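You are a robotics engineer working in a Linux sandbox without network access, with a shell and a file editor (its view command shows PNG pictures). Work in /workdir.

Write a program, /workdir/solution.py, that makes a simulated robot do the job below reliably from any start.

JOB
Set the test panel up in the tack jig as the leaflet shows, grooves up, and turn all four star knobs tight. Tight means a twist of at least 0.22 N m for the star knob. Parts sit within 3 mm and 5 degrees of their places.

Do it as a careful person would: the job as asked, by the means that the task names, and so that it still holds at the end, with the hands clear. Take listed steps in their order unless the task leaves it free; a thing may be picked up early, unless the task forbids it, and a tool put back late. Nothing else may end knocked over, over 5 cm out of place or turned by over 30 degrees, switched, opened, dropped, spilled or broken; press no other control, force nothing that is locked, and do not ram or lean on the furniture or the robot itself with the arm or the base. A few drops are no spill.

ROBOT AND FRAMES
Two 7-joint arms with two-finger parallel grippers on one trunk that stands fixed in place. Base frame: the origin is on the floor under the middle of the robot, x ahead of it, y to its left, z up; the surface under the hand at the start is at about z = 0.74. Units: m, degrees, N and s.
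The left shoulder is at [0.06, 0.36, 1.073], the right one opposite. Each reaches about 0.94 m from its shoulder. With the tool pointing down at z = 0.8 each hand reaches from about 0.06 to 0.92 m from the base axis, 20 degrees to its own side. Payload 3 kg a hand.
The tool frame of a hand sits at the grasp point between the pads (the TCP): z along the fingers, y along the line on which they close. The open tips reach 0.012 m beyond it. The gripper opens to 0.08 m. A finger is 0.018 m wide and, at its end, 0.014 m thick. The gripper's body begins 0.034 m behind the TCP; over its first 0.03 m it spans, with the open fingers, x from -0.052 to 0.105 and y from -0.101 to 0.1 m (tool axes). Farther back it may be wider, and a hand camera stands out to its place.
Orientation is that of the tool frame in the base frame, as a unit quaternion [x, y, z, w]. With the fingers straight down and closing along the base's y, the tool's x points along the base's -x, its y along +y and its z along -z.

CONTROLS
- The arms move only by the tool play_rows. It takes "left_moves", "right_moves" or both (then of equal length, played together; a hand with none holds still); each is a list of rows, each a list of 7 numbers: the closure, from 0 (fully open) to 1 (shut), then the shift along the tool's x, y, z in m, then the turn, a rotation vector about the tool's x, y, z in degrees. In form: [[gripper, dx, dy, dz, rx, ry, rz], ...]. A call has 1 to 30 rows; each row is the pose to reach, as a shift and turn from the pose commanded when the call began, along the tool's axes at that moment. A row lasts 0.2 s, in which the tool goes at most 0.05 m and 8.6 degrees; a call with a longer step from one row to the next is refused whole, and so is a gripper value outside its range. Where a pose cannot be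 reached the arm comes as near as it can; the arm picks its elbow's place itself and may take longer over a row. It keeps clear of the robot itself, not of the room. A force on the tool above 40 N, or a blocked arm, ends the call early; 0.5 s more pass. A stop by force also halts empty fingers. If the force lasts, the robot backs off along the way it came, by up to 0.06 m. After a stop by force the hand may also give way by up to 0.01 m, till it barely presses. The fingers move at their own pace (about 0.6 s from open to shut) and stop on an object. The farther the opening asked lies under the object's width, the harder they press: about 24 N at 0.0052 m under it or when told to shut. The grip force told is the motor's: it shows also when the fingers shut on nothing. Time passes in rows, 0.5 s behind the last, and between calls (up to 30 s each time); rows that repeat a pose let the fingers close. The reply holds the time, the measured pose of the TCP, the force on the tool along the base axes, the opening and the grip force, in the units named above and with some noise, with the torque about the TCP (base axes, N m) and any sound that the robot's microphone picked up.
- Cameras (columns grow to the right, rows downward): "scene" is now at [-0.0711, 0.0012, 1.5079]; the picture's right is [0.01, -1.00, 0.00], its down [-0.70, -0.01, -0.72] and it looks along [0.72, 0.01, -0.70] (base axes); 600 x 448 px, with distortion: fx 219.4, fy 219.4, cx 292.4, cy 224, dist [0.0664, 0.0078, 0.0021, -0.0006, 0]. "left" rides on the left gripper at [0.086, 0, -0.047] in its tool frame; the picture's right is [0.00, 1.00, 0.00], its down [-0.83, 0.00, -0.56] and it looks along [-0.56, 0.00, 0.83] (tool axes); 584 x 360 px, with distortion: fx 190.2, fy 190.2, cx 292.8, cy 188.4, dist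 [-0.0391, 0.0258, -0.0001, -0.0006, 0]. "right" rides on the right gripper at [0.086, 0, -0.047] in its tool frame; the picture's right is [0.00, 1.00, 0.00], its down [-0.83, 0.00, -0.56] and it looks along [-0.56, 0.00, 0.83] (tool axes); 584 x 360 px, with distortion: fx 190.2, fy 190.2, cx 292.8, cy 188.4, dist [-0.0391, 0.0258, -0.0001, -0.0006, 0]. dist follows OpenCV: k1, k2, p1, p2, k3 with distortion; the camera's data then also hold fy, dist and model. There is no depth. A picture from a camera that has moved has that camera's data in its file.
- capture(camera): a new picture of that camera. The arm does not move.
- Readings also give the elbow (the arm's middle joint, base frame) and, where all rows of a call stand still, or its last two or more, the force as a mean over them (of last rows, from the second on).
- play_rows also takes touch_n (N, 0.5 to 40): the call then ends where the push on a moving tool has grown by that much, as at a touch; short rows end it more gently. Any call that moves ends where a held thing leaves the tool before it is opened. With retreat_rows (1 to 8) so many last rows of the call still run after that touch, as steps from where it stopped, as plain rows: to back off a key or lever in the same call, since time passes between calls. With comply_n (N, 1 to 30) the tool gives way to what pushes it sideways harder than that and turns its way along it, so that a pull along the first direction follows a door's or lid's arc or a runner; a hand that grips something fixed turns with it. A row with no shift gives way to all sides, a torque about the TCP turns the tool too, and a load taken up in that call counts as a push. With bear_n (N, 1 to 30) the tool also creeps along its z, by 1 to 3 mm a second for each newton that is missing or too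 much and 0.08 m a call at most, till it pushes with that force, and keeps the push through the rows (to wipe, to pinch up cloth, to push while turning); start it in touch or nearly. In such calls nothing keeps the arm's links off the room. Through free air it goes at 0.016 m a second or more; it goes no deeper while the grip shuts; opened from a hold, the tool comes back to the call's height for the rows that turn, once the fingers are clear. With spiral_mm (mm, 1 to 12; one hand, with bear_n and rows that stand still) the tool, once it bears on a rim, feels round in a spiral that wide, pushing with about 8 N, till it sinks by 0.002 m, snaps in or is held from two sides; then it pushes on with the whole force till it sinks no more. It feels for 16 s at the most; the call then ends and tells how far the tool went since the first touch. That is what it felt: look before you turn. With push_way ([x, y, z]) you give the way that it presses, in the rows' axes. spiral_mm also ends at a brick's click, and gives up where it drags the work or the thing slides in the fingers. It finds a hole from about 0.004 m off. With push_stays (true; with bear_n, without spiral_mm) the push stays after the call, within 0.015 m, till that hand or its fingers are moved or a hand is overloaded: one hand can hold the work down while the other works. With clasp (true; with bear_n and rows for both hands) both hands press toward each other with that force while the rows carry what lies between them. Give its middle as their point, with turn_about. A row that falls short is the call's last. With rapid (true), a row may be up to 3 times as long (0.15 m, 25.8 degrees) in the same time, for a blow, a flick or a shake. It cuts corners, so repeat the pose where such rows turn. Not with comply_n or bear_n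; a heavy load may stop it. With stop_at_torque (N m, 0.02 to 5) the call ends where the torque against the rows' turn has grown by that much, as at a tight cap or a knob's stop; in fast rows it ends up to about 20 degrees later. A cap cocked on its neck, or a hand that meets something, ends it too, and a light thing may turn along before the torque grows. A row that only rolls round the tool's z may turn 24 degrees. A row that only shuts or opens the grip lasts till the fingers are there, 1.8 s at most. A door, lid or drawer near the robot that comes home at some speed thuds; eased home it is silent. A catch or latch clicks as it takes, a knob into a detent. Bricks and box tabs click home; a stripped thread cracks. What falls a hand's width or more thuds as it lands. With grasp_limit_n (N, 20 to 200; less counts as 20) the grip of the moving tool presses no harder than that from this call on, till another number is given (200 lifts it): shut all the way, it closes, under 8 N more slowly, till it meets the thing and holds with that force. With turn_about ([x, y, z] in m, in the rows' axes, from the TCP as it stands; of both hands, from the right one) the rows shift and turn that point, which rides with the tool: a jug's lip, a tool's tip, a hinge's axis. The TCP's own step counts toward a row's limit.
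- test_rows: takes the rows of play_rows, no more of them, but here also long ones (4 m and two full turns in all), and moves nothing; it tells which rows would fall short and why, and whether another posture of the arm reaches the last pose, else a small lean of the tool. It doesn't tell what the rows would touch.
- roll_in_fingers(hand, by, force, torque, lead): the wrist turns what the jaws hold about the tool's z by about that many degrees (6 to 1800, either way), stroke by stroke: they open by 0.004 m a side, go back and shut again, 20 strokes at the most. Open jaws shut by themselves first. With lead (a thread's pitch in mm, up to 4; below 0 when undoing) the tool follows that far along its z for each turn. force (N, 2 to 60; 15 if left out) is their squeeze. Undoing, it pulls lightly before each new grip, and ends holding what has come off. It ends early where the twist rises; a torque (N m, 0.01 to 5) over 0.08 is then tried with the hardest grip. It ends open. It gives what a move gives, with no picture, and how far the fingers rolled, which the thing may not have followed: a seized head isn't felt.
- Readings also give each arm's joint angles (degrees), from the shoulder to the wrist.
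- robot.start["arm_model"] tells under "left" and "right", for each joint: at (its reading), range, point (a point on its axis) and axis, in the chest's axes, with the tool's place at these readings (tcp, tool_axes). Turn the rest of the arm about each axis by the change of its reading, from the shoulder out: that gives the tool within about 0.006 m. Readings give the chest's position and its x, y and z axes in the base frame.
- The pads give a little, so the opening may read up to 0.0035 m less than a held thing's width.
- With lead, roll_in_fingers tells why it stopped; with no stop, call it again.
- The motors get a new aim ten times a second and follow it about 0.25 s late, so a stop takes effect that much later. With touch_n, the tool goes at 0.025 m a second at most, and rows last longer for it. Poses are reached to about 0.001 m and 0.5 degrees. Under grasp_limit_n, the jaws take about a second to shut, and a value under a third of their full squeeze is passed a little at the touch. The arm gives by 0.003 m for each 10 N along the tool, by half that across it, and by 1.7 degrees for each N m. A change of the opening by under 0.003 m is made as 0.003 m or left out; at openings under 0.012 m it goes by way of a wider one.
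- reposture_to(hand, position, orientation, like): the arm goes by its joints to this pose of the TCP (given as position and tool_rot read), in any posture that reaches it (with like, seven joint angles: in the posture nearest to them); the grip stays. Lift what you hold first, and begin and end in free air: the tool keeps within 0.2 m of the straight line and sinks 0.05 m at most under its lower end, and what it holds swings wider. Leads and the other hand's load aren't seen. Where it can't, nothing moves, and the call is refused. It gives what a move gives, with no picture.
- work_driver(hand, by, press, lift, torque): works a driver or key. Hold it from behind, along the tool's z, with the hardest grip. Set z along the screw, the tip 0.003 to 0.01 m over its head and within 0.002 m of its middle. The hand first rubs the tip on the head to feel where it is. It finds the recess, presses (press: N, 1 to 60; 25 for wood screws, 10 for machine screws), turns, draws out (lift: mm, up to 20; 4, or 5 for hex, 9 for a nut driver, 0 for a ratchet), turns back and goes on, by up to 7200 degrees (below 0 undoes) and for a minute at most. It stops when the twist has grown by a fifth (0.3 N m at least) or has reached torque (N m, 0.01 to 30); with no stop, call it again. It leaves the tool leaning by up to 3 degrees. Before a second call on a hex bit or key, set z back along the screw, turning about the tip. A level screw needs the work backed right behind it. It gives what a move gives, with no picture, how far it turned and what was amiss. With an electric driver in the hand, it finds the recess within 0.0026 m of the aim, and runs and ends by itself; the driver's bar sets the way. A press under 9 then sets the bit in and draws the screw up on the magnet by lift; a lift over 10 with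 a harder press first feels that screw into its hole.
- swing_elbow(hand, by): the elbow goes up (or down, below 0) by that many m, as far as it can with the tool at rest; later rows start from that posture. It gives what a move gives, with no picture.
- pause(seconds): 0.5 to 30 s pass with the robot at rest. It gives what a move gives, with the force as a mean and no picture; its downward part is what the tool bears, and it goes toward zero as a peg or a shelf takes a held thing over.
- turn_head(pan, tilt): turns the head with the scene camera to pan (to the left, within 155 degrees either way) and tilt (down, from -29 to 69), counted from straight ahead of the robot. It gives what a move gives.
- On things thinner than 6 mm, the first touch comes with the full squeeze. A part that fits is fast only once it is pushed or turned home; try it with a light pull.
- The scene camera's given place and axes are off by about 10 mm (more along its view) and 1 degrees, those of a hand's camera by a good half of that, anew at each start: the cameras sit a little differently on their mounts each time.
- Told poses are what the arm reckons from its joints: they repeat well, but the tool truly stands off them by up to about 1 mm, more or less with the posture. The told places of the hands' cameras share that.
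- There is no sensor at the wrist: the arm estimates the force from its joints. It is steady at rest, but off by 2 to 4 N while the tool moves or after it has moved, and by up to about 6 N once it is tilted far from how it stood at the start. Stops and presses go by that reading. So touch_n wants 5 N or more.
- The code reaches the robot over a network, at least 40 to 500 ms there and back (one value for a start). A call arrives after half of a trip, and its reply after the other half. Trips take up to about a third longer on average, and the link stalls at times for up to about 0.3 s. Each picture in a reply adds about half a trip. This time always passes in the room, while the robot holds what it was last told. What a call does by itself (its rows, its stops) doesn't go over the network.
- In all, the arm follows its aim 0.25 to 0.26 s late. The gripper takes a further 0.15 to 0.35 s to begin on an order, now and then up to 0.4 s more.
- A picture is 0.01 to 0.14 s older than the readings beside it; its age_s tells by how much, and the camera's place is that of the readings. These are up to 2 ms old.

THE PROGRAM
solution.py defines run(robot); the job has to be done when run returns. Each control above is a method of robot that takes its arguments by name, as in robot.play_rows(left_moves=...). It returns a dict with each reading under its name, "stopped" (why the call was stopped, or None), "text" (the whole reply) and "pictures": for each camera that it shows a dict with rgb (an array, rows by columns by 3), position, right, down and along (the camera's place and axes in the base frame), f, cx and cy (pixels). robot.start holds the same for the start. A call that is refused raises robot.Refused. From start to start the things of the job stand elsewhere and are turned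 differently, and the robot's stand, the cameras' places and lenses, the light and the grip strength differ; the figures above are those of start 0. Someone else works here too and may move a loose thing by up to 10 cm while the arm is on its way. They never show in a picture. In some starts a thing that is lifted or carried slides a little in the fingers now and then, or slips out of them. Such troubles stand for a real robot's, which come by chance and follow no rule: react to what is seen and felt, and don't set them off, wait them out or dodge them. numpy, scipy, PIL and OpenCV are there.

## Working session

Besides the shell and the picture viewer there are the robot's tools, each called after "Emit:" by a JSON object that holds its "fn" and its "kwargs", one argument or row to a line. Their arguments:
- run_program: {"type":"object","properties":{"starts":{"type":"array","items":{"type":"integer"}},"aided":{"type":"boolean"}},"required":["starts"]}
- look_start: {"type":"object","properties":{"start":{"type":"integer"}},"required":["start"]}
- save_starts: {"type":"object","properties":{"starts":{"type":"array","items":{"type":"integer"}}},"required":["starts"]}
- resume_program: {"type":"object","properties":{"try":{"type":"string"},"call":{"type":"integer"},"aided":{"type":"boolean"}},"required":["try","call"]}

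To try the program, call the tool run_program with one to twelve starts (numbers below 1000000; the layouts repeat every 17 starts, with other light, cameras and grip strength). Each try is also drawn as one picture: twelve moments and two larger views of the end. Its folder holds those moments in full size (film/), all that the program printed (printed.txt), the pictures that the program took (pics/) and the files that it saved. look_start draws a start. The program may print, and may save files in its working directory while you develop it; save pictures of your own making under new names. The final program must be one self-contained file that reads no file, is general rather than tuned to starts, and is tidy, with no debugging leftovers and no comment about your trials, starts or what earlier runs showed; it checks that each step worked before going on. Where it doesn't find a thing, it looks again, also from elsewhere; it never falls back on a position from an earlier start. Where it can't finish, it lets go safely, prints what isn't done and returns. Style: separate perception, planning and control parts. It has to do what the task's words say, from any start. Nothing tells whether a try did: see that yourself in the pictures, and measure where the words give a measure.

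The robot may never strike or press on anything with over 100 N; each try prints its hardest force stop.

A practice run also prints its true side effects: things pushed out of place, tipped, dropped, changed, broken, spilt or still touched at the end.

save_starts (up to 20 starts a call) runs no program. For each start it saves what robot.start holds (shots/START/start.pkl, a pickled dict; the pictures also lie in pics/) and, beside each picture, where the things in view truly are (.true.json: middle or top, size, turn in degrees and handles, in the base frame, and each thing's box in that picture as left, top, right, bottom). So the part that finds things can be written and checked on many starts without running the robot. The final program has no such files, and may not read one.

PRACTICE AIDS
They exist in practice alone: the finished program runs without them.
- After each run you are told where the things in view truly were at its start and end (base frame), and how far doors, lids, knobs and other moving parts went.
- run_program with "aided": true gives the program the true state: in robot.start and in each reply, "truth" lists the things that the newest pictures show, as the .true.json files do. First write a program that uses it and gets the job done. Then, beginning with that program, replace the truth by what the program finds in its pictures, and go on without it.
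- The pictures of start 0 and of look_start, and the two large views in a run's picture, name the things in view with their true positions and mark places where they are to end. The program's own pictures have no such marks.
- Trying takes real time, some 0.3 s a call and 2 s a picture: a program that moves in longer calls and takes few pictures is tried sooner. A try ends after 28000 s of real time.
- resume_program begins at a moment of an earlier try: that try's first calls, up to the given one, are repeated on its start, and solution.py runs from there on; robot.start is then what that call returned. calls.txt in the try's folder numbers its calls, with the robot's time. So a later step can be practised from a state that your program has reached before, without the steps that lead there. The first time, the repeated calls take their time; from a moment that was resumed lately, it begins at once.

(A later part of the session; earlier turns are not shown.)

```bash
cd /workdir/dev; cat hdr.py; cat src/10_geometry.py src/20_models.py
```

```text
import itertools
from collections import Counter
from contextlib import contextmanager, suppress
from dataclasses import dataclass
from functools import cached_property, lru_cache

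import cv2
import numpy as np
from scipy.ndimage import minimum_filter1d
from scipy.spatial import ConvexHull
from scipy.spatial.transform import Rotation
# ======================================================================
# Geometry: poses, cameras and solid models
# ======================================================================

UP = np.array([0.0, 0.0, 1.0])


def unit(v):
    v = np.asarray(v, float)
    return v / np.maximum(np.linalg.norm(v, axis=-1, keepdims=True), 1e-12)


def spread_on_sphere(count):
    z, angle = np.linspace(-1, 1, 2 * count + 1)[1::2], np.arange(count) * np.pi * (3 - 5 ** 0.5)
    return np.column_stack([np.sqrt(1 - z * z) * np.cos(angle), np.sqrt(1 - z * z) * np.sin(angle), z])


BEARINGS = spread_on_sphere(300)


def turn(axis, degrees):
    return Rotation.from_rotvec(unit(axis) * np.radians(degrees)).as_matrix()


def wrap(degrees, period=360.0):
    return (degrees + period / 2) % period - period / 2


class Pose:
    """A rigid placement: rotation matrix R and position p."""

    def __init__(self, p=(0, 0, 0), R=None):
        self.p = np.array(p, float)
        self.R = np.eye(3) if R is None else np.array(R, float)

    @staticmethod
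    def flat(x, y, z, yaw=0.0):
        return Pose((x, y, z), turn(UP, yaw))

    @staticmethod
    def twist(v):
        return Pose(v[:3], Rotation.from_rotvec(v[3:]).as_matrix())

    def __matmul__(self, other):
        return Pose(self.p + self.R @ other.p, self.R @ other.R)

    def __call__(self, points):
        return np.asarray(points, float) @ self.R.T + self.p

    def inv(self):
        return Pose(-self.R.T @ self.p, self.R.T)

    def shifted(self, by):
        return Pose(self.p + by, self.R)

    def raised(self, by):
        return Pose(self.p + UP * by, self.R)

    def turned(self, axis, degrees, about=None):
        about = self.p if about is None else np.asarray(about, float)
        R = turn(axis, degrees)
        return Pose(about + R @ (self.p - about), R @ self.R)

    def angle_to(self, other):
        return float(np.degrees(Rotation.from_matrix(self.R.T @ other.R).magnitude()))

    def toward(self, other, share):
        rotvec = Rotation.from_matrix(self.R.T @ other.R).as_rotvec() * share
        return Pose(self.p + (other.p - self.p) * share, self.R @ Rotation.from_rotvec(rotvec).as_matrix())

    @property
    def yaw(self):
        return float(np.degrees(np.arctan2(self.R[1, 0] - self.R[0, 1], self.R[0, 0] + self.R[1, 1])))

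    @property
    def tilt(self):
        return float(np.degrees(np.arccos(np.clip(self.R[2, 2], -1, 1))))


class Lens:
    """Pinhole projection with OpenCV's distortion, in the camera's own axes."""

    def __init__(self, picture):
        self.f = np.array([picture["f"], picture.get("fy", picture["f"])], float)
        self.c = np.array([picture["cx"], picture["cy"]], float)
        self.dist = np.array(picture.get("dist", np.zeros(5)), float)

    def project(self, q):
        depth = np.maximum(q[..., 2], 1e-3)
        x, y = np.clip(q[..., 0] / depth, -3, 3), np.clip(q[..., 1] / depth, -3, 3)
        k1, k2, p1, p2, k3 = self.dist
        r2 = x * x + y * y
        radial = 1 + r2 * (k1 + r2 * (k2 + r2 * k3))
        u = x * radial + 2 * p1 * x * y + p2 * (r2 + 2 * x * x)
        v = y * radial + p1 * (r2 + 2 * y * y) + 2 * p2 * x * y
        return np.stack([u, v], -1) * self.f + self.c

    def rays(self, pixels):
        K = np.array([[self.f[0], 0, self.c[0]], [0, self.f[1], self.c[1]], [0, 0, 1]])
        stop = (cv2.TERM_CRITERIA_COUNT | cv2.TERM_CRITERIA_EPS, 30, 1e-6)
        xy = cv2.undistortPointsIter(np.asarray(pixels, float).reshape(-1, 1, 2), K, self.dist, None, None, stop)
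        return np.column_stack([xy.reshape(-1, 2), np.ones(len(xy))])


class Convex:
    """A convex solid: its corners, face planes (n.x + d <= 0 inside) and edges."""

    def __init__(self, corners, tag=""):
        self.corners = np.array(corners, float)
        self.tag = tag
        hull = ConvexHull(self.corners)
        planes, face_of = [], []
        for plane in hull.equations:
            same = [i for i, known in enumerate(planes) if known[:3] @ plane[:3] > 1 - 1e-8]
            if not same:
                planes.append(plane)
            face_of.append(same[0] if same else len(planes) - 1)
        self.planes = np.array(planes)
        self.edges = []
        for a, (simplex, neighbours) in enumerate(zip(hull.simplices, hull.neighbors)):
            for k, b in enumerate(neighbours):
                if a < b and face_of[a] != face_of[b]:
                    self.edges.append((*np.delete(simplex, k), face_of[a], face_of[b]))
        self.centre = (self.corners.min(0) + self.corners.max(0)) / 2
        self.extent = np.ptp(self.corners, axis=0) / 2
        self.radius = np.linalg.norm(self.corners - self.centre, axis=1).max()

    def distance(self, points):
        """Signed distance to the nearest face plane: below zero inside."""
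        return (points @ self.planes[:, :3].T + self.planes[:, 3]).max(-1)

    def entry(self, eye, ways, grow=0.0):
        """Where the rays eye + t * way enter the solid; inf for those that miss it."""
        start = self.planes[:, :3] @ eye + self.planes[:, 3] - grow
        slope = ways @ self.planes[:, :3].T
        slope[np.abs(slope) < 1e-12] = 1e-12
        t = -start / slope
        first = np.where(slope < 0, t, -np.inf).max(1)
        last = np.where(slope > 0, t, np.inf).min(1)
        return np.where((first < last) & (last > 0), first, np.inf)


def box(x, y, z, tag=""):
    return Convex([(a, b, c) for a in x for b in y for c in z], tag)


def extrusion(profile, half_length, tag=""):
    """A convex x-z profile drawn out along y."""
    return Convex([(x, y, z) for x, z in profile for y in (-half_length, half_length)], tag)


def lathe(rings, at=(0, 0), sides=20, tag=""):
    """A convex body of revolution about a vertical axis, from (radius, z) rings."""
    angles = np.arange(sides) * 2 * np.pi / sides
    return Convex([(at[0] + r * np.cos(a), at[1] + r * np.sin(a), z) for r, z in rings for a in angles], tag)


class Model:
    """A union of convex solids, with points sampled on the edges that a camera can see."""

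    def __init__(self, solids, holes=(), spacing=0.003):
        self.solids, self.spacing = solids, spacing
        self.corners = np.vstack([s.corners for s in solids])
        self.radius = np.linalg.norm(self.corners, axis=1).max()
        rows = []
        for index, solid in enumerate(solids):
            for i, j, fa, fb in solid.edges:
                a, b = solid.corners[i], solid.corners[j]
                na, nb = solid.planes[fa, :3], solid.planes[fb, :3]
                if na[2] < nb[2]:
                    na, nb = nb, na
                count = max(1, int(np.linalg.norm(b - a) / spacing))
                for t in (np.arange(count) + 0.5) / count:
                    rows.append((*(a + (b - a) * t), *unit(b - a), *na, *nb, index))
        rows = np.array(rows)
        rows = rows[~self._at_joint(rows)]
        for x, y, z, radius, facing in holes:
            for a in np.arange(16) * np.pi / 8:
                out = np.array([np.cos(a), np.sin(a), 0])
                rows = np.vstack([rows, (*((x, y, z) + radius * out), *np.cross(UP, out), *(UP * facing), *-out, -1)])
        self.points, self.tangents = rows[:, 0:3], rows[:, 3:6]
        self.upper, self.lower = rows[:, 6:9], rows[:, 9:12]
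        self.tags = np.array([solids[int(i)].tag if i >= 0 else "hole" for i in rows[:, 12]])
        self.sharp = (self.upper * self.lower).sum(1) < np.cos(np.radians(32))

    def _at_joint(self, rows):
        """Edge points where one solid merely meets another."""
        points, na, nb = rows[:, 0:3], rows[:, 6:9], rows[:, 9:12]
        joint = np.zeros(len(rows), bool)
        for index, solid in enumerate(self.solids):
            for out, along in ((na, nb), (nb, na)):
                inward = unit(along - out * (along * out).sum(1, keepdims=True))
                joint |= (solid.distance(points + 1e-4 * (out - inward)) < 0) & (rows[:, 12] != index)
        return joint

    @cached_property
    def skin(self):
        """Points and outward normals spread over the outer faces."""
        rows = []
        for solid in self.solids:
            for plane in solid.planes:
                normal = plane[:3]
                a = unit(np.cross(normal, UP if abs(normal[2]) < 0.9 else (0, 1, 0)))
                axes = np.array([a, np.cross(normal, a)])
                flat = solid.corners[np.abs(solid.corners @ normal + plane[3]) < 1e-7] @ axes.T
                low, size = flat.min(0), np.ptp(flat, axis=0)
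                steps = [low[k] + size[k] * (np.arange(n) + 0.5) / n for k, n in enumerate(np.ceil(size / 0.004))]
                points = np.stack(np.meshgrid(*steps), -1).reshape(-1, 2) @ axes - normal * plane[3]
                points = points[(solid.distance(points) < 1e-7) & (self.distance(points + 1e-4 * normal) > 0)]
                rows.append(np.hstack([points, np.tile(normal, (len(points), 1))]))
        rows = np.vstack(rows)
        return rows[:, :3], rows[:, 3:]

    @cached_property
    def cloud(self):
        return np.vstack([self.skin[0], self.corners, self.points[self.sharp]])

    def distance(self, points):
        return np.min([s.distance(points) for s in self.solids], axis=0)

    def ranges(self, pose, eye, ways, grow=0.0):
        """How far these rays from the eye go till they meet the model; inf for those that miss it."""
        eye, ways = pose.inv()(eye), ways @ pose.R
        reach = np.full(len(ways), np.inf)
        in_line = np.flatnonzero(eye @ eye - (ways @ eye) ** 2 < (self.radius + 2 * abs(grow)) ** 2)
        ways = ways[in_line]
        for solid in self.solids if len(in_line) else ():
            offset = solid.centre - eye
            near = offset @ offset - (ways @ offset) ** 2 < (solid.radius + 2 * abs(grow)) ** 2
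            if near.any():
                reach[in_line[near]] = np.minimum(reach[in_line[near]], solid.entry(eye, ways[near], grow))
        return reach

    def hides(self, pose, eye, points, grow=0.0):
        """Which of the points lie behind this model, seen from the eye."""
        return self.ranges(pose, eye, unit(points - eye), grow) < np.linalg.norm(points - eye, axis=1) - 0.0006

    @cached_property
    def aspects(self):
        """For each of the BEARINGS: an even sample of the edge points seen from there, and the length that each stands for."""
        samples, lengths = [], []
        for bearing in BEARINGS:
            upper, lower = self.upper @ bearing, self.lower @ bearing
            index = np.flatnonzero((upper * lower < 0) | (self.sharp & (np.minimum(upper, lower) > 0.1)))
            index = index[~self.hides(Pose(), bearing * 10, self.points[index])]
            samples.append(np.random.default_rng(0).permutation(np.resize(np.random.default_rng(1).permutation(index), 160)))
            lengths.append(len(index) * self.spacing)
        return np.array(samples), np.array(lengths)

    @cached_property
    def skin_aspects(self):
        """For each of the BEARINGS: which points of the skin are seen from there."""
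        points, normals = self.skin
        return np.array([(normals @ bearing > 0.2) & ~self.hides(Pose(), bearing * 10, points) for bearing in BEARINGS])
# ======================================================================
# What the things are like
# ======================================================================
# The jig's frame lies in the middle of the plate's top, x across the planks and y along them.
# A part's frame lies in the middle of its foot, with the axes it has in the jig.

MM = 0.001
SIGNS = (-1, 1)
PLATE_THICKNESS = 0.020
STUD_X, STUD_Y, STUD_TOP = 0.0615, 0.100, 0.075
HOLE_X, HOLE_Y = 0.0845, 0.050
RACK_FLOOR = 0.004


def mm(*values):
    return np.array(values, float) * MM


def jig_model():
    solids = [box(mm(-110, 110), mm(-140, 140), (-PLATE_THICKNESS, 0), "plate")]
    holes = []
    for a in SIGNS:
        solids.append(box(a * mm(58, 70), mm(-75, 75), mm(0, 15), "rail"))
        solids.append(box(mm(-40.5, 40.5), a * mm(111.5, 116.5), mm(0, 5), "frame"))
        solids.append(box(mm(-40.5, 40.5), a * mm(75.5, 80.5), mm(0, 5), "frame"))
        solids.append(box(mm(-8.5, 8.5), a * mm(80.5, 111.5), mm(0, 5), "frame"))
        for b in SIGNS:
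            solids.append(box(b * mm(35.5, 40.5), a * mm(80.5, 111.5), mm(0, 5), "frame"))
            solids.append(box(b * mm(36.5, 40.5), a * mm(50, 75.5), mm(0, 5), "frame"))
            solids.append(box(b * mm(13.5, 17.5), a * mm(50, 75.5), mm(0, 5), "frame"))
            stud = [(0.004, 0), (0.004, STUD_TOP - MM), (0.003, STUD_TOP)]
            solids.append(lathe(stud, (b * STUD_X, a * STUD_Y), 12, "stud"))
            holes.append((b * HOLE_X, a * HOLE_Y, 0, 0.008, 1))
    return Model(solids, holes)


def backing_model():
    return Model([box(mm(-9, 9), mm(-75, 75), mm(0, 15))])


def tab_model():
    halves = [extrusion(mm((0, 0), (s * 13, 0), (s * 13, 37), (s * 2.5, 37), (0, 34.5)), 0.015) for s in SIGNS]
    return Model(halves, spacing=0.002)


def middle_model():
    deck = mm((-22, 11), (22, 11), (22, 20), (20, 22), (-20, 22), (-22, 20))
    return Model([box(mm(-27, 27), mm(-80, 80), mm(0, 11)), extrusion(deck, 0.080)])


def sill_model():
    deck = mm((-25, 11), (25, 11), (25, 22), (-23, 22), (-25, 20))
    return Model([box(mm(-20, 25), mm(-80, 80), mm(0, 11)), extrusion(deck, 0.080),
                  box(mm(3, 25), mm(-80, 80), mm(22, 38))])


def pin_model():
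    return Model([lathe(mm((6.5, 0), (7.5, 1), (7.5, 16))), lathe(mm((11, 16), (11, 48.8), (8.8, 51)))], spacing=0.002)


def clamp_model():
    holes = [(0, s * STUD_Y, z, 0.0047, facing) for s in SIGNS for z, facing in ((0.012, 1), (0, -1))]
    return Model([box(mm(-11, 11), mm(-115, 115), mm(0, 12))], holes)


def knob_model():
    lobe = mm((0, 0), (12.6, -7.25), (18.6, -3.0), (20, -1.2), (20, 1.2), (18.6, 3.0), (12.6, 7.25))
    corners = np.array([(x * k, y * k, z) for x, y in lobe for k, z in ((1, 0.012), (1, 0.0248), (0.94, 0.026))])
    lobes = [Convex(corners @ turn(UP, angle).T) for angle in range(0, 360, 60)]
    return Model(lobes + [lathe(mm((9, 0), (9, 12)), tag="hub")], spacing=0.002)


def rack_model():
    return Model([box(mm(-20, 20), mm(-100, 100), mm(0, 20))])


@lru_cache(maxsize=None)
def gripper_model(opening, whole=True):
    """The hand in its tool frame, at this opening; whole, it includes its camera and the wrist."""
    half = opening / 2
    solids = [Convex([mm(s * x, t * 103, z) for s in SIGNS for t in SIGNS for x, z in ((20, -34), (30, -100))], "body"),
              box(mm(-53, -28), mm(-16, 16), mm(-80, -44), "body")]
    if whole:
        housing = ((74, -57), (94, -46), (108, -66), (88, -80))
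        solids.append(Convex([mm(x, t * 15, z) for t in SIGNS for x, z in housing], "body"))
        solids.append(lathe(mm((48, -100), (80, -200)), sides=8, tag="body"))
    for s in SIGNS:
        solids.append(box(mm(-9, 9), (s * half, s * (half + 0.0145)), mm(-7, 12), "finger"))
        shank = ((5, -5), (14.5, -5), (27, -22), (27, -34), (8, -34))
        solids.append(Convex([(x, s * (half + y * MM), z * MM) for x in mm(-10.5, 10.5) for y, z in shank], "finger"))
    return Model(solids, spacing=0.004)


@dataclass(eq=False)
class Kind:
    """A sort of part: its shape and colour, and the turn about its z that leaves it looking the same."""
    name: str
    model: Model
    colour: str
    period: float

    @cached_property
    def height(self):
        return self.model.corners[:, 2].max()

    @cached_property
    def half(self):
        return self.model.corners[:, :2].max(0)

    @cached_property
    def middle(self):
        return np.array([0, 0, self.height / 2])

    @cached_property
    def is_long(self):
        return self.model.corners[:, 1].max() > 0.05

    @cached_property
    def symmetries(self):
        return [Pose.flat(0, 0, 0, angle) for angle in np.arange(0, 360, self.period)]

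    @cached_property
    def rests(self):
        """The poses in which the part lies still on a level top at z = 0, with its middle over the origin."""
        poses, centroid = [], self.model.skin[0].mean(0)
        for axis in {"run-off tab": "xy", "stop pin": "x", "star knob": "x"}.get(self.name, "y"):
            turns = Rotation.from_euler(axis, np.arange(360)[:, None], degrees=True).as_matrix()
            heights = -((self.model.corners - centroid) @ turns[:, 2].T).min(0)
            for angle in np.flatnonzero(heights == minimum_filter1d(heights, 25, mode="wrap")):
                pose = Pose(UP * heights[angle] - turns[angle] @ centroid, turns[angle])
                if not any((pose @ s).R[2] @ other.R[2] > 0.99 for other in poses for s in self.symmetries):
                    poses.append(pose)
        return poses


JIG = Kind("jig", jig_model(), "dark", 180)
BACKING = Kind("backing bar", backing_model(), "copper", 180)
TAB = Kind("run-off tab", tab_model(), "metal", 180)
MIDDLE = Kind("middle plank", middle_model(), "metal", 180)
SILL = Kind("sill plank", sill_model(), "metal", 360)
PIN = Kind("stop pin", pin_model(), "metal", 18)
CLAMP = Kind("clamp bar", clamp_model(), "blue", 180)
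KNOB = Kind("star knob", knob_model(), "black", 60)
RACK = Kind("pin rack", rack_model(), "yellow", 180)
```

```bash
cd /workdir/dev; cat src/50_reach.py src/52_plan.py
```

```text
# ======================================================================
# Planning: what an arm can reach
# ======================================================================

MAX_OPENING = 0.08
POINTING_DOWN = np.diag([-1.0, 1.0, -1.0])


def reading_pose(reply, side):
    return Pose(reply[side + "_position"], Rotation.from_quat(reply[side + "_tool_rot"]).as_matrix())


def hand_pose(position, yaw=0.0, lean=0.0):
    """The tool pointing down, turned about the vertical, then leant about its closing line toward its camera."""
    return Pose(position, turn(UP, yaw) @ turn((0, 1, 0), -lean) @ POINTING_DOWN)


class Reach:
    """The limits of one arm: how far its wrist gets from its shoulder, and how far its hand turns and bends."""

    UPPER_ARM, FOREARM, FOREARM_SKEW = 0.3266, 0.3928, 12.1
    LEAST_SPARE, LEAST_DIP = 0.006, -0.05
    WRIST_BEHIND_TOOL, WRIST_OFF_AXIS = 0.207, 0.088
    ROLL_RANGE = (-200.0, 114.0)

    def __init__(self, start, side):
        self.shoulder = np.array(start["chest position"]) + start["arm_model"][side]["point"][0]
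        self.sign = 1 if side == "left" else -1
        self.failed = []

    def wrist(self, pose):
        """From the shoulder to the middle of the wrist."""
        axis = pose.R[:, 2]
        offset = pose.p - self.WRIST_BEHIND_TOOL * axis - self.shoulder
        return offset - self.WRIST_OFF_AXIS * unit(offset - axis * (offset @ axis))

    def spare(self, pose):
        """Metres by which the arm is short of its full stretch."""
        return self.UPPER_ARM + self.FOREARM - float(np.linalg.norm(self.wrist(pose)))

    def dip(self, pose):
        """The sine of the angle by which the tool points below the forearm's line; above it the wrist would flip over."""
        wrist = self.wrist(pose)
        length = np.linalg.norm(wrist)
        corner = np.arccos(np.clip((length ** 2 + self.FOREARM ** 2 - self.UPPER_ARM ** 2) / (2 * length * self.FOREARM), -1, 1))
        slope = np.arcsin(wrist[2] / length) - corner - np.radians(self.FOREARM_SKEW)
        return float(pose.R[:, 2] @ (unit(wrist * (1, 1, 0)) * np.sin(slope) - UP * np.cos(slope)))

    def roll(self, pose):
        """About what the last joint reads at this pose, with the elbow up."""
        x, y, _ = (unit(self.wrist(pose)) - 0.5 * UP) @ pose.R
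        centre = np.mean(self.ROLL_RANGE)
        return centre + wrap(-self.sign * np.degrees(np.arctan2(y, -x)) - centre)

    def split(self, pose):
        """The tool's orientation as a swing away from straight down and a yaw within the wrist's range."""
        axis = np.cross(-UP, pose.R[:, 2])
        swing = unit(axis) * np.arctan2(np.linalg.norm(axis), -pose.R[2, 2])
        yaw = Pose(R=Rotation.from_rotvec(-swing).as_matrix() @ pose.R @ POINTING_DOWN).yaw
        x, y, _ = self.wrist(pose)
        about = self.sign * self.roll(pose) + np.degrees(np.arctan2(y, x))
        return swing, about + wrap(yaw - about)

    def allows(self, pose):
        low, high = self.ROLL_RANGE
        return self.spare(pose) > self.LEAST_SPARE and low < self.roll(pose) < high and self.dip(pose) > self.LEAST_DIP

    def effort(self, pose):
        """A cost for standing at this pose: near the stretch, near the wrist's limits, or near where a move has failed."""
        roll, leaning = self.roll(pose) - np.mean(self.ROLL_RANGE), 1 - pose.R[2, 2] ** 2
        offsets = [max(np.linalg.norm(pose.p - other.p) / 0.03, pose.angle_to(other) / 6) for other in self.failed]
        return (ramp(self.spare(pose), 0.035, 0.006) ** 2 + (0.3 + 2 * leaning) * (roll / 150) ** 4
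                + ramp(self.dip(pose), 0.25, self.LEAST_DIP) + ramp(np.array(offsets), 2.5, 0.5).sum())

    def drawn_in(self, pose, spare):
        """The pose, moved level toward the shoulder till the arm has this much to spare."""
        way = unit((self.shoulder - pose.p) * (1, 1, 0))
        for _ in range(4):
            pose = pose.shifted(way * max(spare - self.spare(pose), 0))
        return pose

    def bearing(self, point):
        return float(np.degrees(np.arctan2(*(point - self.shoulder)[1::-1])))

    def blend(self, start, goal, shares):
        """Poses at these shares of the straight way, with the hand turning the way its wrist allows."""
        (swing_a, yaw_a), (swing_b, yaw_b) = self.split(start), self.split(goal)
        return [Pose(start.p + (goal.p - start.p) * t,
                     Rotation.from_rotvec(swing_a + (swing_b - swing_a) * t).as_matrix()
                     @ turn(UP, yaw_a + (yaw_b - yaw_a) * t) @ POINTING_DOWN) for t in shares]

    def turning(self, start, goal):
        (swing_a, yaw_a), (swing_b, yaw_b) = self.split(start), self.split(goal)
        return abs(yaw_b - yaw_a) + np.degrees(np.linalg.norm(swing_b - swing_a))

    def between(self, start, goal, step=0.04):
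        """The rows of the straight way, easing in and out."""
        length = max(np.linalg.norm(goal.p - start.p) / step, self.turning(start, goal) / 7.5)
        count = int(np.ceil(length)) + 2 if length > 1 else 1
        pace = np.minimum(np.minimum(np.arange(1, count + 1), np.arange(count, 0, -1)) / 3, 1)
        return self.blend(start, goal, np.cumsum(pace) / pace.sum())
# ======================================================================
# Planning: the leaflet's steps, grips and clear ways
# ======================================================================

AWKWARD = 20.0


@dataclass(eq=False)
class Slot:
    """A part's place in the jig. It first meets the jig or its neighbours `entry` metres above that place."""
    kind: Kind
    place: Pose
    entry: float
    where: str

    def __str__(self):
        return f"the {self.where}{self.kind.name}"


def leaflet():
    """The slots in the order of the leaflet's steps; within a step, those that the right arm can't reach come first."""
    depths, ends = {1: "far ", -1: "near "}, {1: "left ", -1: "right "}
    corners = [(a, b, depths[a] + ends[b]) for b in (1, -1) for a in (1, -1)]
    return [
        *(Slot(BACKING, Pose((a * 0.027, 0, 0)), 0.005, depths[a]) for a in (1, -1)),
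        *(Slot(TAB, Pose((a * 0.022, b * 0.096, 0)), 0.005, where) for a, b, where in corners),
        Slot(MIDDLE, Pose((0, 0, 0.015)), 0.022, ""),
        *(Slot(SILL, Pose.flat(a * 0.0475, 0, 0.015, 90 - 90 * a), 0.022, depths[a]) for a in (-1, 1)),
        *(Slot(PIN, Pose((a * HOLE_X, b * HOLE_Y, -0.016)), 0.016, where) for a, b, where in corners),
        *(Slot(CLAMP, Pose((a * STUD_X, 0, 0.053)), 0.022, depths[a]) for a in (1, -1)),
        *(Slot(KNOB, Pose((a * STUD_X, b * STUD_Y, 0.065)), 0.010, where) for a, b, where in corners),
    ]


@dataclass(eq=False)
class Grip:
    """A way to hold a part: the tool's pose in the part's frame, and the width between the pads."""
    tool: Pose
    width: float
    cost: float


def grip_at(kind, x, y, tip, top, yaw, lean, width, cost):
    """Pads closing along `yaw` on faces that end at height `top`, with their lowest corner at height `tip`."""
    sin, cos = np.sin(np.radians(lean)), np.cos(np.radians(lean))
    height = tip + 0.012 * cos + 0.009 * abs(sin)
    patch = np.stack(np.meshgrid(np.linspace(-0.009, 0.009, 19), [0], np.linspace(-0.007, 0.012, 20)), -1).reshape(-1, 3)
    patch = hand_pose((0, 0, height), yaw, lean)(patch)
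    centre = patch[patch[:, 2] < top].mean(0)
    tool = hand_pose((x - centre[0], y - centre[1], height), yaw, lean)
    part = tool.inv()(kind.model.cloud)
    gap = min(solid.distance(part).min() for solid in gripper_model(round(width, 3)).solids if solid.tag == "body")
    return Grip(tool, width, cost) if gap > 0.003 else None


@lru_cache(maxsize=None)
def grips(kind):
    """The grips worth trying on this kind of part. A lean below zero lifts the camera, which shows the work best."""
    if kind.is_long:
        x, tip, top, width = {BACKING: (0, 2.5, 15, 18), MIDDLE: (0, 2.5, 11, 54), SILL: (14, 24, 38, 22), CLAMP: (0, 2, 12, 22)}[kind]
        best = -22 if kind is CLAMP else -10
        rows = [(x, y, tip, top, yaw, lean, width, (y / 15) ** 2 + ((lean - best) / 20) ** 2)
                for y in (0, -10, 10, -20, 20) for lean in (18, 10, 0, -10, -16, -22, -28, -34)
                for yaw in ((90, -90) if kind is SILL else (90,))]
    elif kind is TAB:
        rows = [(0, 0, tip, 37, yaw, lean, width, ((tip - 22) / 8) ** 2 + ((lean + 10) / 20) ** 2)
                for tip in (19, 22, 25, 28) for lean in (20, 10, 0, -10, -20) for yaw, width in ((0, 30), (90, 26))]
    elif kind is PIN:
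        rows = [(x, 0, tip, 49, 0, lean, 22, ((tip - 35) / 5) ** 2 + ((lean + 10) / 25) ** 2 + (x / 3) ** 2)
                for tip in (35, 38, 41, 43, 45) for lean in (12, 0, -8, -14, -20, -24) for x in ((0, -1.5, -3) if lean < -10 else (0,))]
    else:
        rows = [(0, 0, 13, 26, 0, lean, 34, (lean / 15) ** 2 + AWKWARD * (abs(lean) > 10)) for lean in (0, -8, -12, -16, -20, 8, 12)]
    made = [grip_at(kind, *mm(x, y, tip, top), yaw, lean, width * MM, cost) for x, y, tip, top, yaw, lean, width, cost in rows]
    return [grip for grip in made if grip]


@lru_cache(maxsize=None)
def pinches(kind):
    """Grips from all round, for a part that may lie any way. Each closes along one of the part's axes, through a point."""
    X, Y, Z = 0, 1, 2
    lines = {TAB: [(X, 26, (0, y, z)) for y in (0, 4) for z in (18, 25, 11)] + [(Y, 30, (x, 0, z)) for x in (0, 4) for z in (18, 25, 11)]
             + [(Z, 37, (0, 0, 18.5))],
             PIN: [(X, 22, (0, 0, z)) for z in (32, 24, 40)] + [(Z, 51, (0, 0, 25.5))],
             KNOB: [(axis, width, (0, 0, z)) for axis, width in ((Y, 34), (X, 40)) for z in (18, 22)]
             + [(X, 18, (0, 0, 3)), (Z, 26, (0, 0, 13))],
             BACKING: [(axis, width, (0, y, 7.5)) for axis, width in ((X, 18), (Z, 15)) for y in (0, -20, 20)],
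             CLAMP: [(axis, width, (0, y, 6)) for axis, width in ((X, 22), (Z, 12)) for y in (0, -20, 20)],
             MIDDLE: [(axis, width, (x, y, z)) for axis, width, x, z in ((X, 54, 0, 6), (X, 44, 0, 18), (Z, 22, 12, 11)) for y in (0, -20, 20)],
             SILL: [(axis, width, (x, y, z)) for y in (0, -20, 20) for axis, width, x, z
                    in ((X, 22, 14, 29), (X, 50, 0, 16), (Z, 38, 14, 19), (Z, 22, -12, 11))]}[kind]
    made = []
    for (axis, width, point), angle, depth, sign in itertools.product(lines, range(0, 360, 5), (2.5, 5.5, 8.5), SIGNS):
        across = sign * np.eye(3)[axis]
        ahead = turn(across, angle) @ np.roll(across, 1)
        tool = Pose(mm(*point) - depth * MM * ahead, np.column_stack([np.cross(across, ahead), across, ahead]))
        made.append(Grip(tool, width * MM, np.sum((tool((0, 0, 0.0025)) - kind.middle) ** 2) / 0.02 ** 2 + (depth - 2.5) / 8))
    return made


def slants(grip, poses, table_z):
    """The (pose, cost) options, best first, among these poses of a part at which this grip keeps the hand off the table."""
    options = []
    for pose in poses:
        across, ahead = pose.R[2] @ grip.tool.R[:, 1:]
        if ahead < -0.55 and abs(across) < 0.42:
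            gap = (pose @ grip.tool)(gripper_model(round(grip.width + 0.012, 3)).corners)[:, 2].min() - table_z
            if gap > 0.0015:
                options.append((pose, 2 * (1 - ahead ** 2) + 20 * across ** 2 + ramp(gap, 0.005, 0.0015)))
    return sorted(options, key=lambda option: option[1])


def releases(kind, rest):
    """The (poses, cost) from which a part settles into this rest: as it is or, if it is steady there, a little tipped."""
    steady = kind in (TAB, KNOB) or kind is PIN and 45 < rest.tilt < 135
    tipped = [rest.turned(axis, angle) for axis in np.eye(3)[:2] for angle in (-15, -10, 10, 15)] if steady else []
    tipped = [pose.raised(-pose(kind.model.corners)[:, 2].min()) for pose in tipped]
    return [([pose @ symmetry for pose in poses for symmetry in kind.symmetries], cost) for poses, cost in (([rest], 0), (tipped, 1))]


def resting_yaws(kind, lying):
    """The yaws at which to put a part down. On its side it is to lie crosswise, as the hand leans best to the left or right."""
    if kind.is_long:
        return 0, 180
    top = np.degrees(np.arctan2(lying.R[1, 2], lying.R[0, 2]))
    return np.array([60, 90, 120, -60, -90, -120]) - top if 30 < lying.tilt < 150 else np.arange(0, 360, 30)


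@lru_cache(maxsize=None)
def presses(kind):
    """Ways to set both finger tips on the top of a long part, one behind the other along its length."""
    made = []
    for yaw, lean in itertools.product((0, 180), (0, -12, -24, -30, -35, -40, -44, 12, 24, 30, 34)):
        tool = hand_pose((0, 0, 0), yaw, lean)
        corner = tool((0.009 * np.sign(lean), 0, 0.012))
        spot = np.array([0.014 if kind is SILL else 0.006 if kind is BACKING and lean else 0, 0, kind.height])
        made.append(Grip(tool.shifted(spot - corner), 0.06, (lean / 30) ** 2 + (lean > 0)))
    return sorted(made, key=lambda press: press.cost)


def toppling_presses(kind, pose, ahead):
    """Ways to set both finger tips, leaning ahead, on the leading upper edge of a long part that lies at this pose."""
    centre, corners = pose(kind.middle), pose(kind.model.corners)
    top = corners[corners[:, 2] > corners[:, 2].max() - 0.001]
    spot = np.append((centre + ahead * (((top - centre) @ ahead).max() - 0.003))[:2], top[0, 2])
    tools = [hand_pose((0, 0, 0), np.degrees(np.arctan2(ahead[1], ahead[0])), lean) for lean in (-35, -30, -40)]
    return [Grip(pose.inv() @ tool.shifted(spot - tool((-0.009, 0, 0.012))), 0.06, 0.0) for tool in tools]


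class Obstacles:
    """The surfaces of the things on the table, as points."""

    def __init__(self, things, table_z):
        self.table_z = table_z
        self.points = np.vstack([thing.pose(thing.kind.model.cloud) for thing in things])
        self.points = self.points[self.points[:, 2] > table_z + 0.001]

    def near(self, point, radius):
        return self.points[(np.abs(self.points[:, 0] - point[0]) < radius) & (np.abs(self.points[:, 1] - point[1]) < radius)]

    def clearance(self, tool, opening):
        """The least gap between the hand and the things; what lies lower than the finger tips doesn't count."""
        model, points = gripper_model(round(opening, 3)), self.near(tool((0, 0, -0.08)), 0.17)
        bottom = tool(model.corners)[:, 2].min()
        local = tool.inv()(points[points[:, 2] > bottom - 0.001])
        gaps = [0.05]
        for solid in model.solids:
            close = local[(np.abs(local - solid.centre) < solid.extent + 0.012).all(1)]
            gaps.append(solid.distance(close).min(initial=0.05) - (0.001 if solid.tag == "body" else 0))
        return min(gaps) if bottom > self.table_z else -1.0

    @cached_property
    def relief(self):
        """The greatest height within about a centimetre, on a grid of 5 mm."""
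        heights = np.full((300, 400), self.table_z, np.float32)
        np.maximum.at(heights, self.cell(self.points), self.points[:, 2])
        return cv2.dilate(heights, np.ones((5, 5)))

    @staticmethod
    def cell(points):
        return tuple(np.clip(((points[:, :2] + (0, 1)) / 0.005).astype(int), 0, (299, 399)).T)

    def route(self, reach, start, goal, body, margin, detours=()):
        """Waypoints of the lowest way, straight or by one of the detours, on which the body clears everything."""
        count = int(np.linalg.norm(goal.p - start.p) / 0.007 + reach.turning(start, goal) / 5) + 3
        shares = np.linspace(0, 1, count)
        straight = reach.blend(start, goal, shares)
        turned = np.array([body @ tool.R.T for tool in straight])
        ways = []
        for via in [(start.p + goal.p) / 2, *detours]:
            first, second = (np.linalg.norm(via[:2] - end.p[:2]) + 1e-6 for end in (start, goal))
            bend = int(np.clip(round(count * first / (first + second)), 1, count - 2))
            spots = np.column_stack([np.interp(shares, shares[[0, bend, -1]], (start.p[k], via[k], goal.p[k])) for k in (0, 1)])
            below = self.relief[self.cell((turned[..., :2] + spots[:, None]).reshape(-1, 2))].reshape(count, -1)
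            heights = np.maximum((below - turned[..., 2]).max(1) + margin, [tool.p[2] for tool in straight])
            corners = taut_string(shares, heights)
            heights = np.interp(shares, shares[corners], heights[corners])
            tools = [Pose((*spots[i], heights[i]), straight[i].R) for i in sorted({*corners, bend if ways else 0})]
            if not ways or all(reach.allows(tool) for tool in tools):
                fall = heights + turned[..., 2].min(1) - self.table_z
                ways.append((fall.mean() * (first + second + 0.1) + 0.1 * fall.max() + 0.01 * bool(ways) * (first + second), tools))
        return [reach.drawn_in(tool, reach.LEAST_SPARE - 0.001) for tool in min(ways, key=lambda way: way[0])[1]]


def taut_string(xs, ys):
    """The indices of the points that a string drawn tight over all of them touches."""
    touched = []
    for i in range(len(xs)):
        while len(touched) > 1 and np.interp(xs[touched[-1]], (xs[touched[-2]], xs[i]), (ys[touched[-2]], ys[i])) > ys[touched[-1]] - 1e-6:
            touched.pop()
        touched.append(i)
    return touched


@dataclass(eq=False)
class Stand:
    """Where the tool stands to take or leave a part, and how wide it opens there."""
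    part: Pose
    tool: Pose
    opening: float
    cost: float


def best_stand(reach, grip, options, obstacles, gaps, rise):
    """The cheapest of the (part pose, cost) options at which the arm can hold this grip, and also `rise` above it."""
    best, ranked = None, []
    for part, cost in options:
        tool = part @ grip.tool
        if reach.allows(tool) and reach.spare(tool.raised(rise)) > reach.LEAST_SPARE:
            ranked.append((cost + reach.effort(tool), part, tool))
    for cost, part, tool in sorted(ranked, key=lambda row: row[0]):
        for gap in gaps:
            least = cost + (gaps[0] - gap) * 100
            if best is None or least < best.cost:
                opening = min(grip.width + 2 * gap, MAX_OPENING)
                clearance = obstacles.clearance(tool, opening)
                total = least + 2 * ramp(clearance, 0.006, 0.001) ** 2
                if clearance > 0.001 and (best is None or total < best.cost):
                    best = Stand(part, tool, opening, total)
    return best
```

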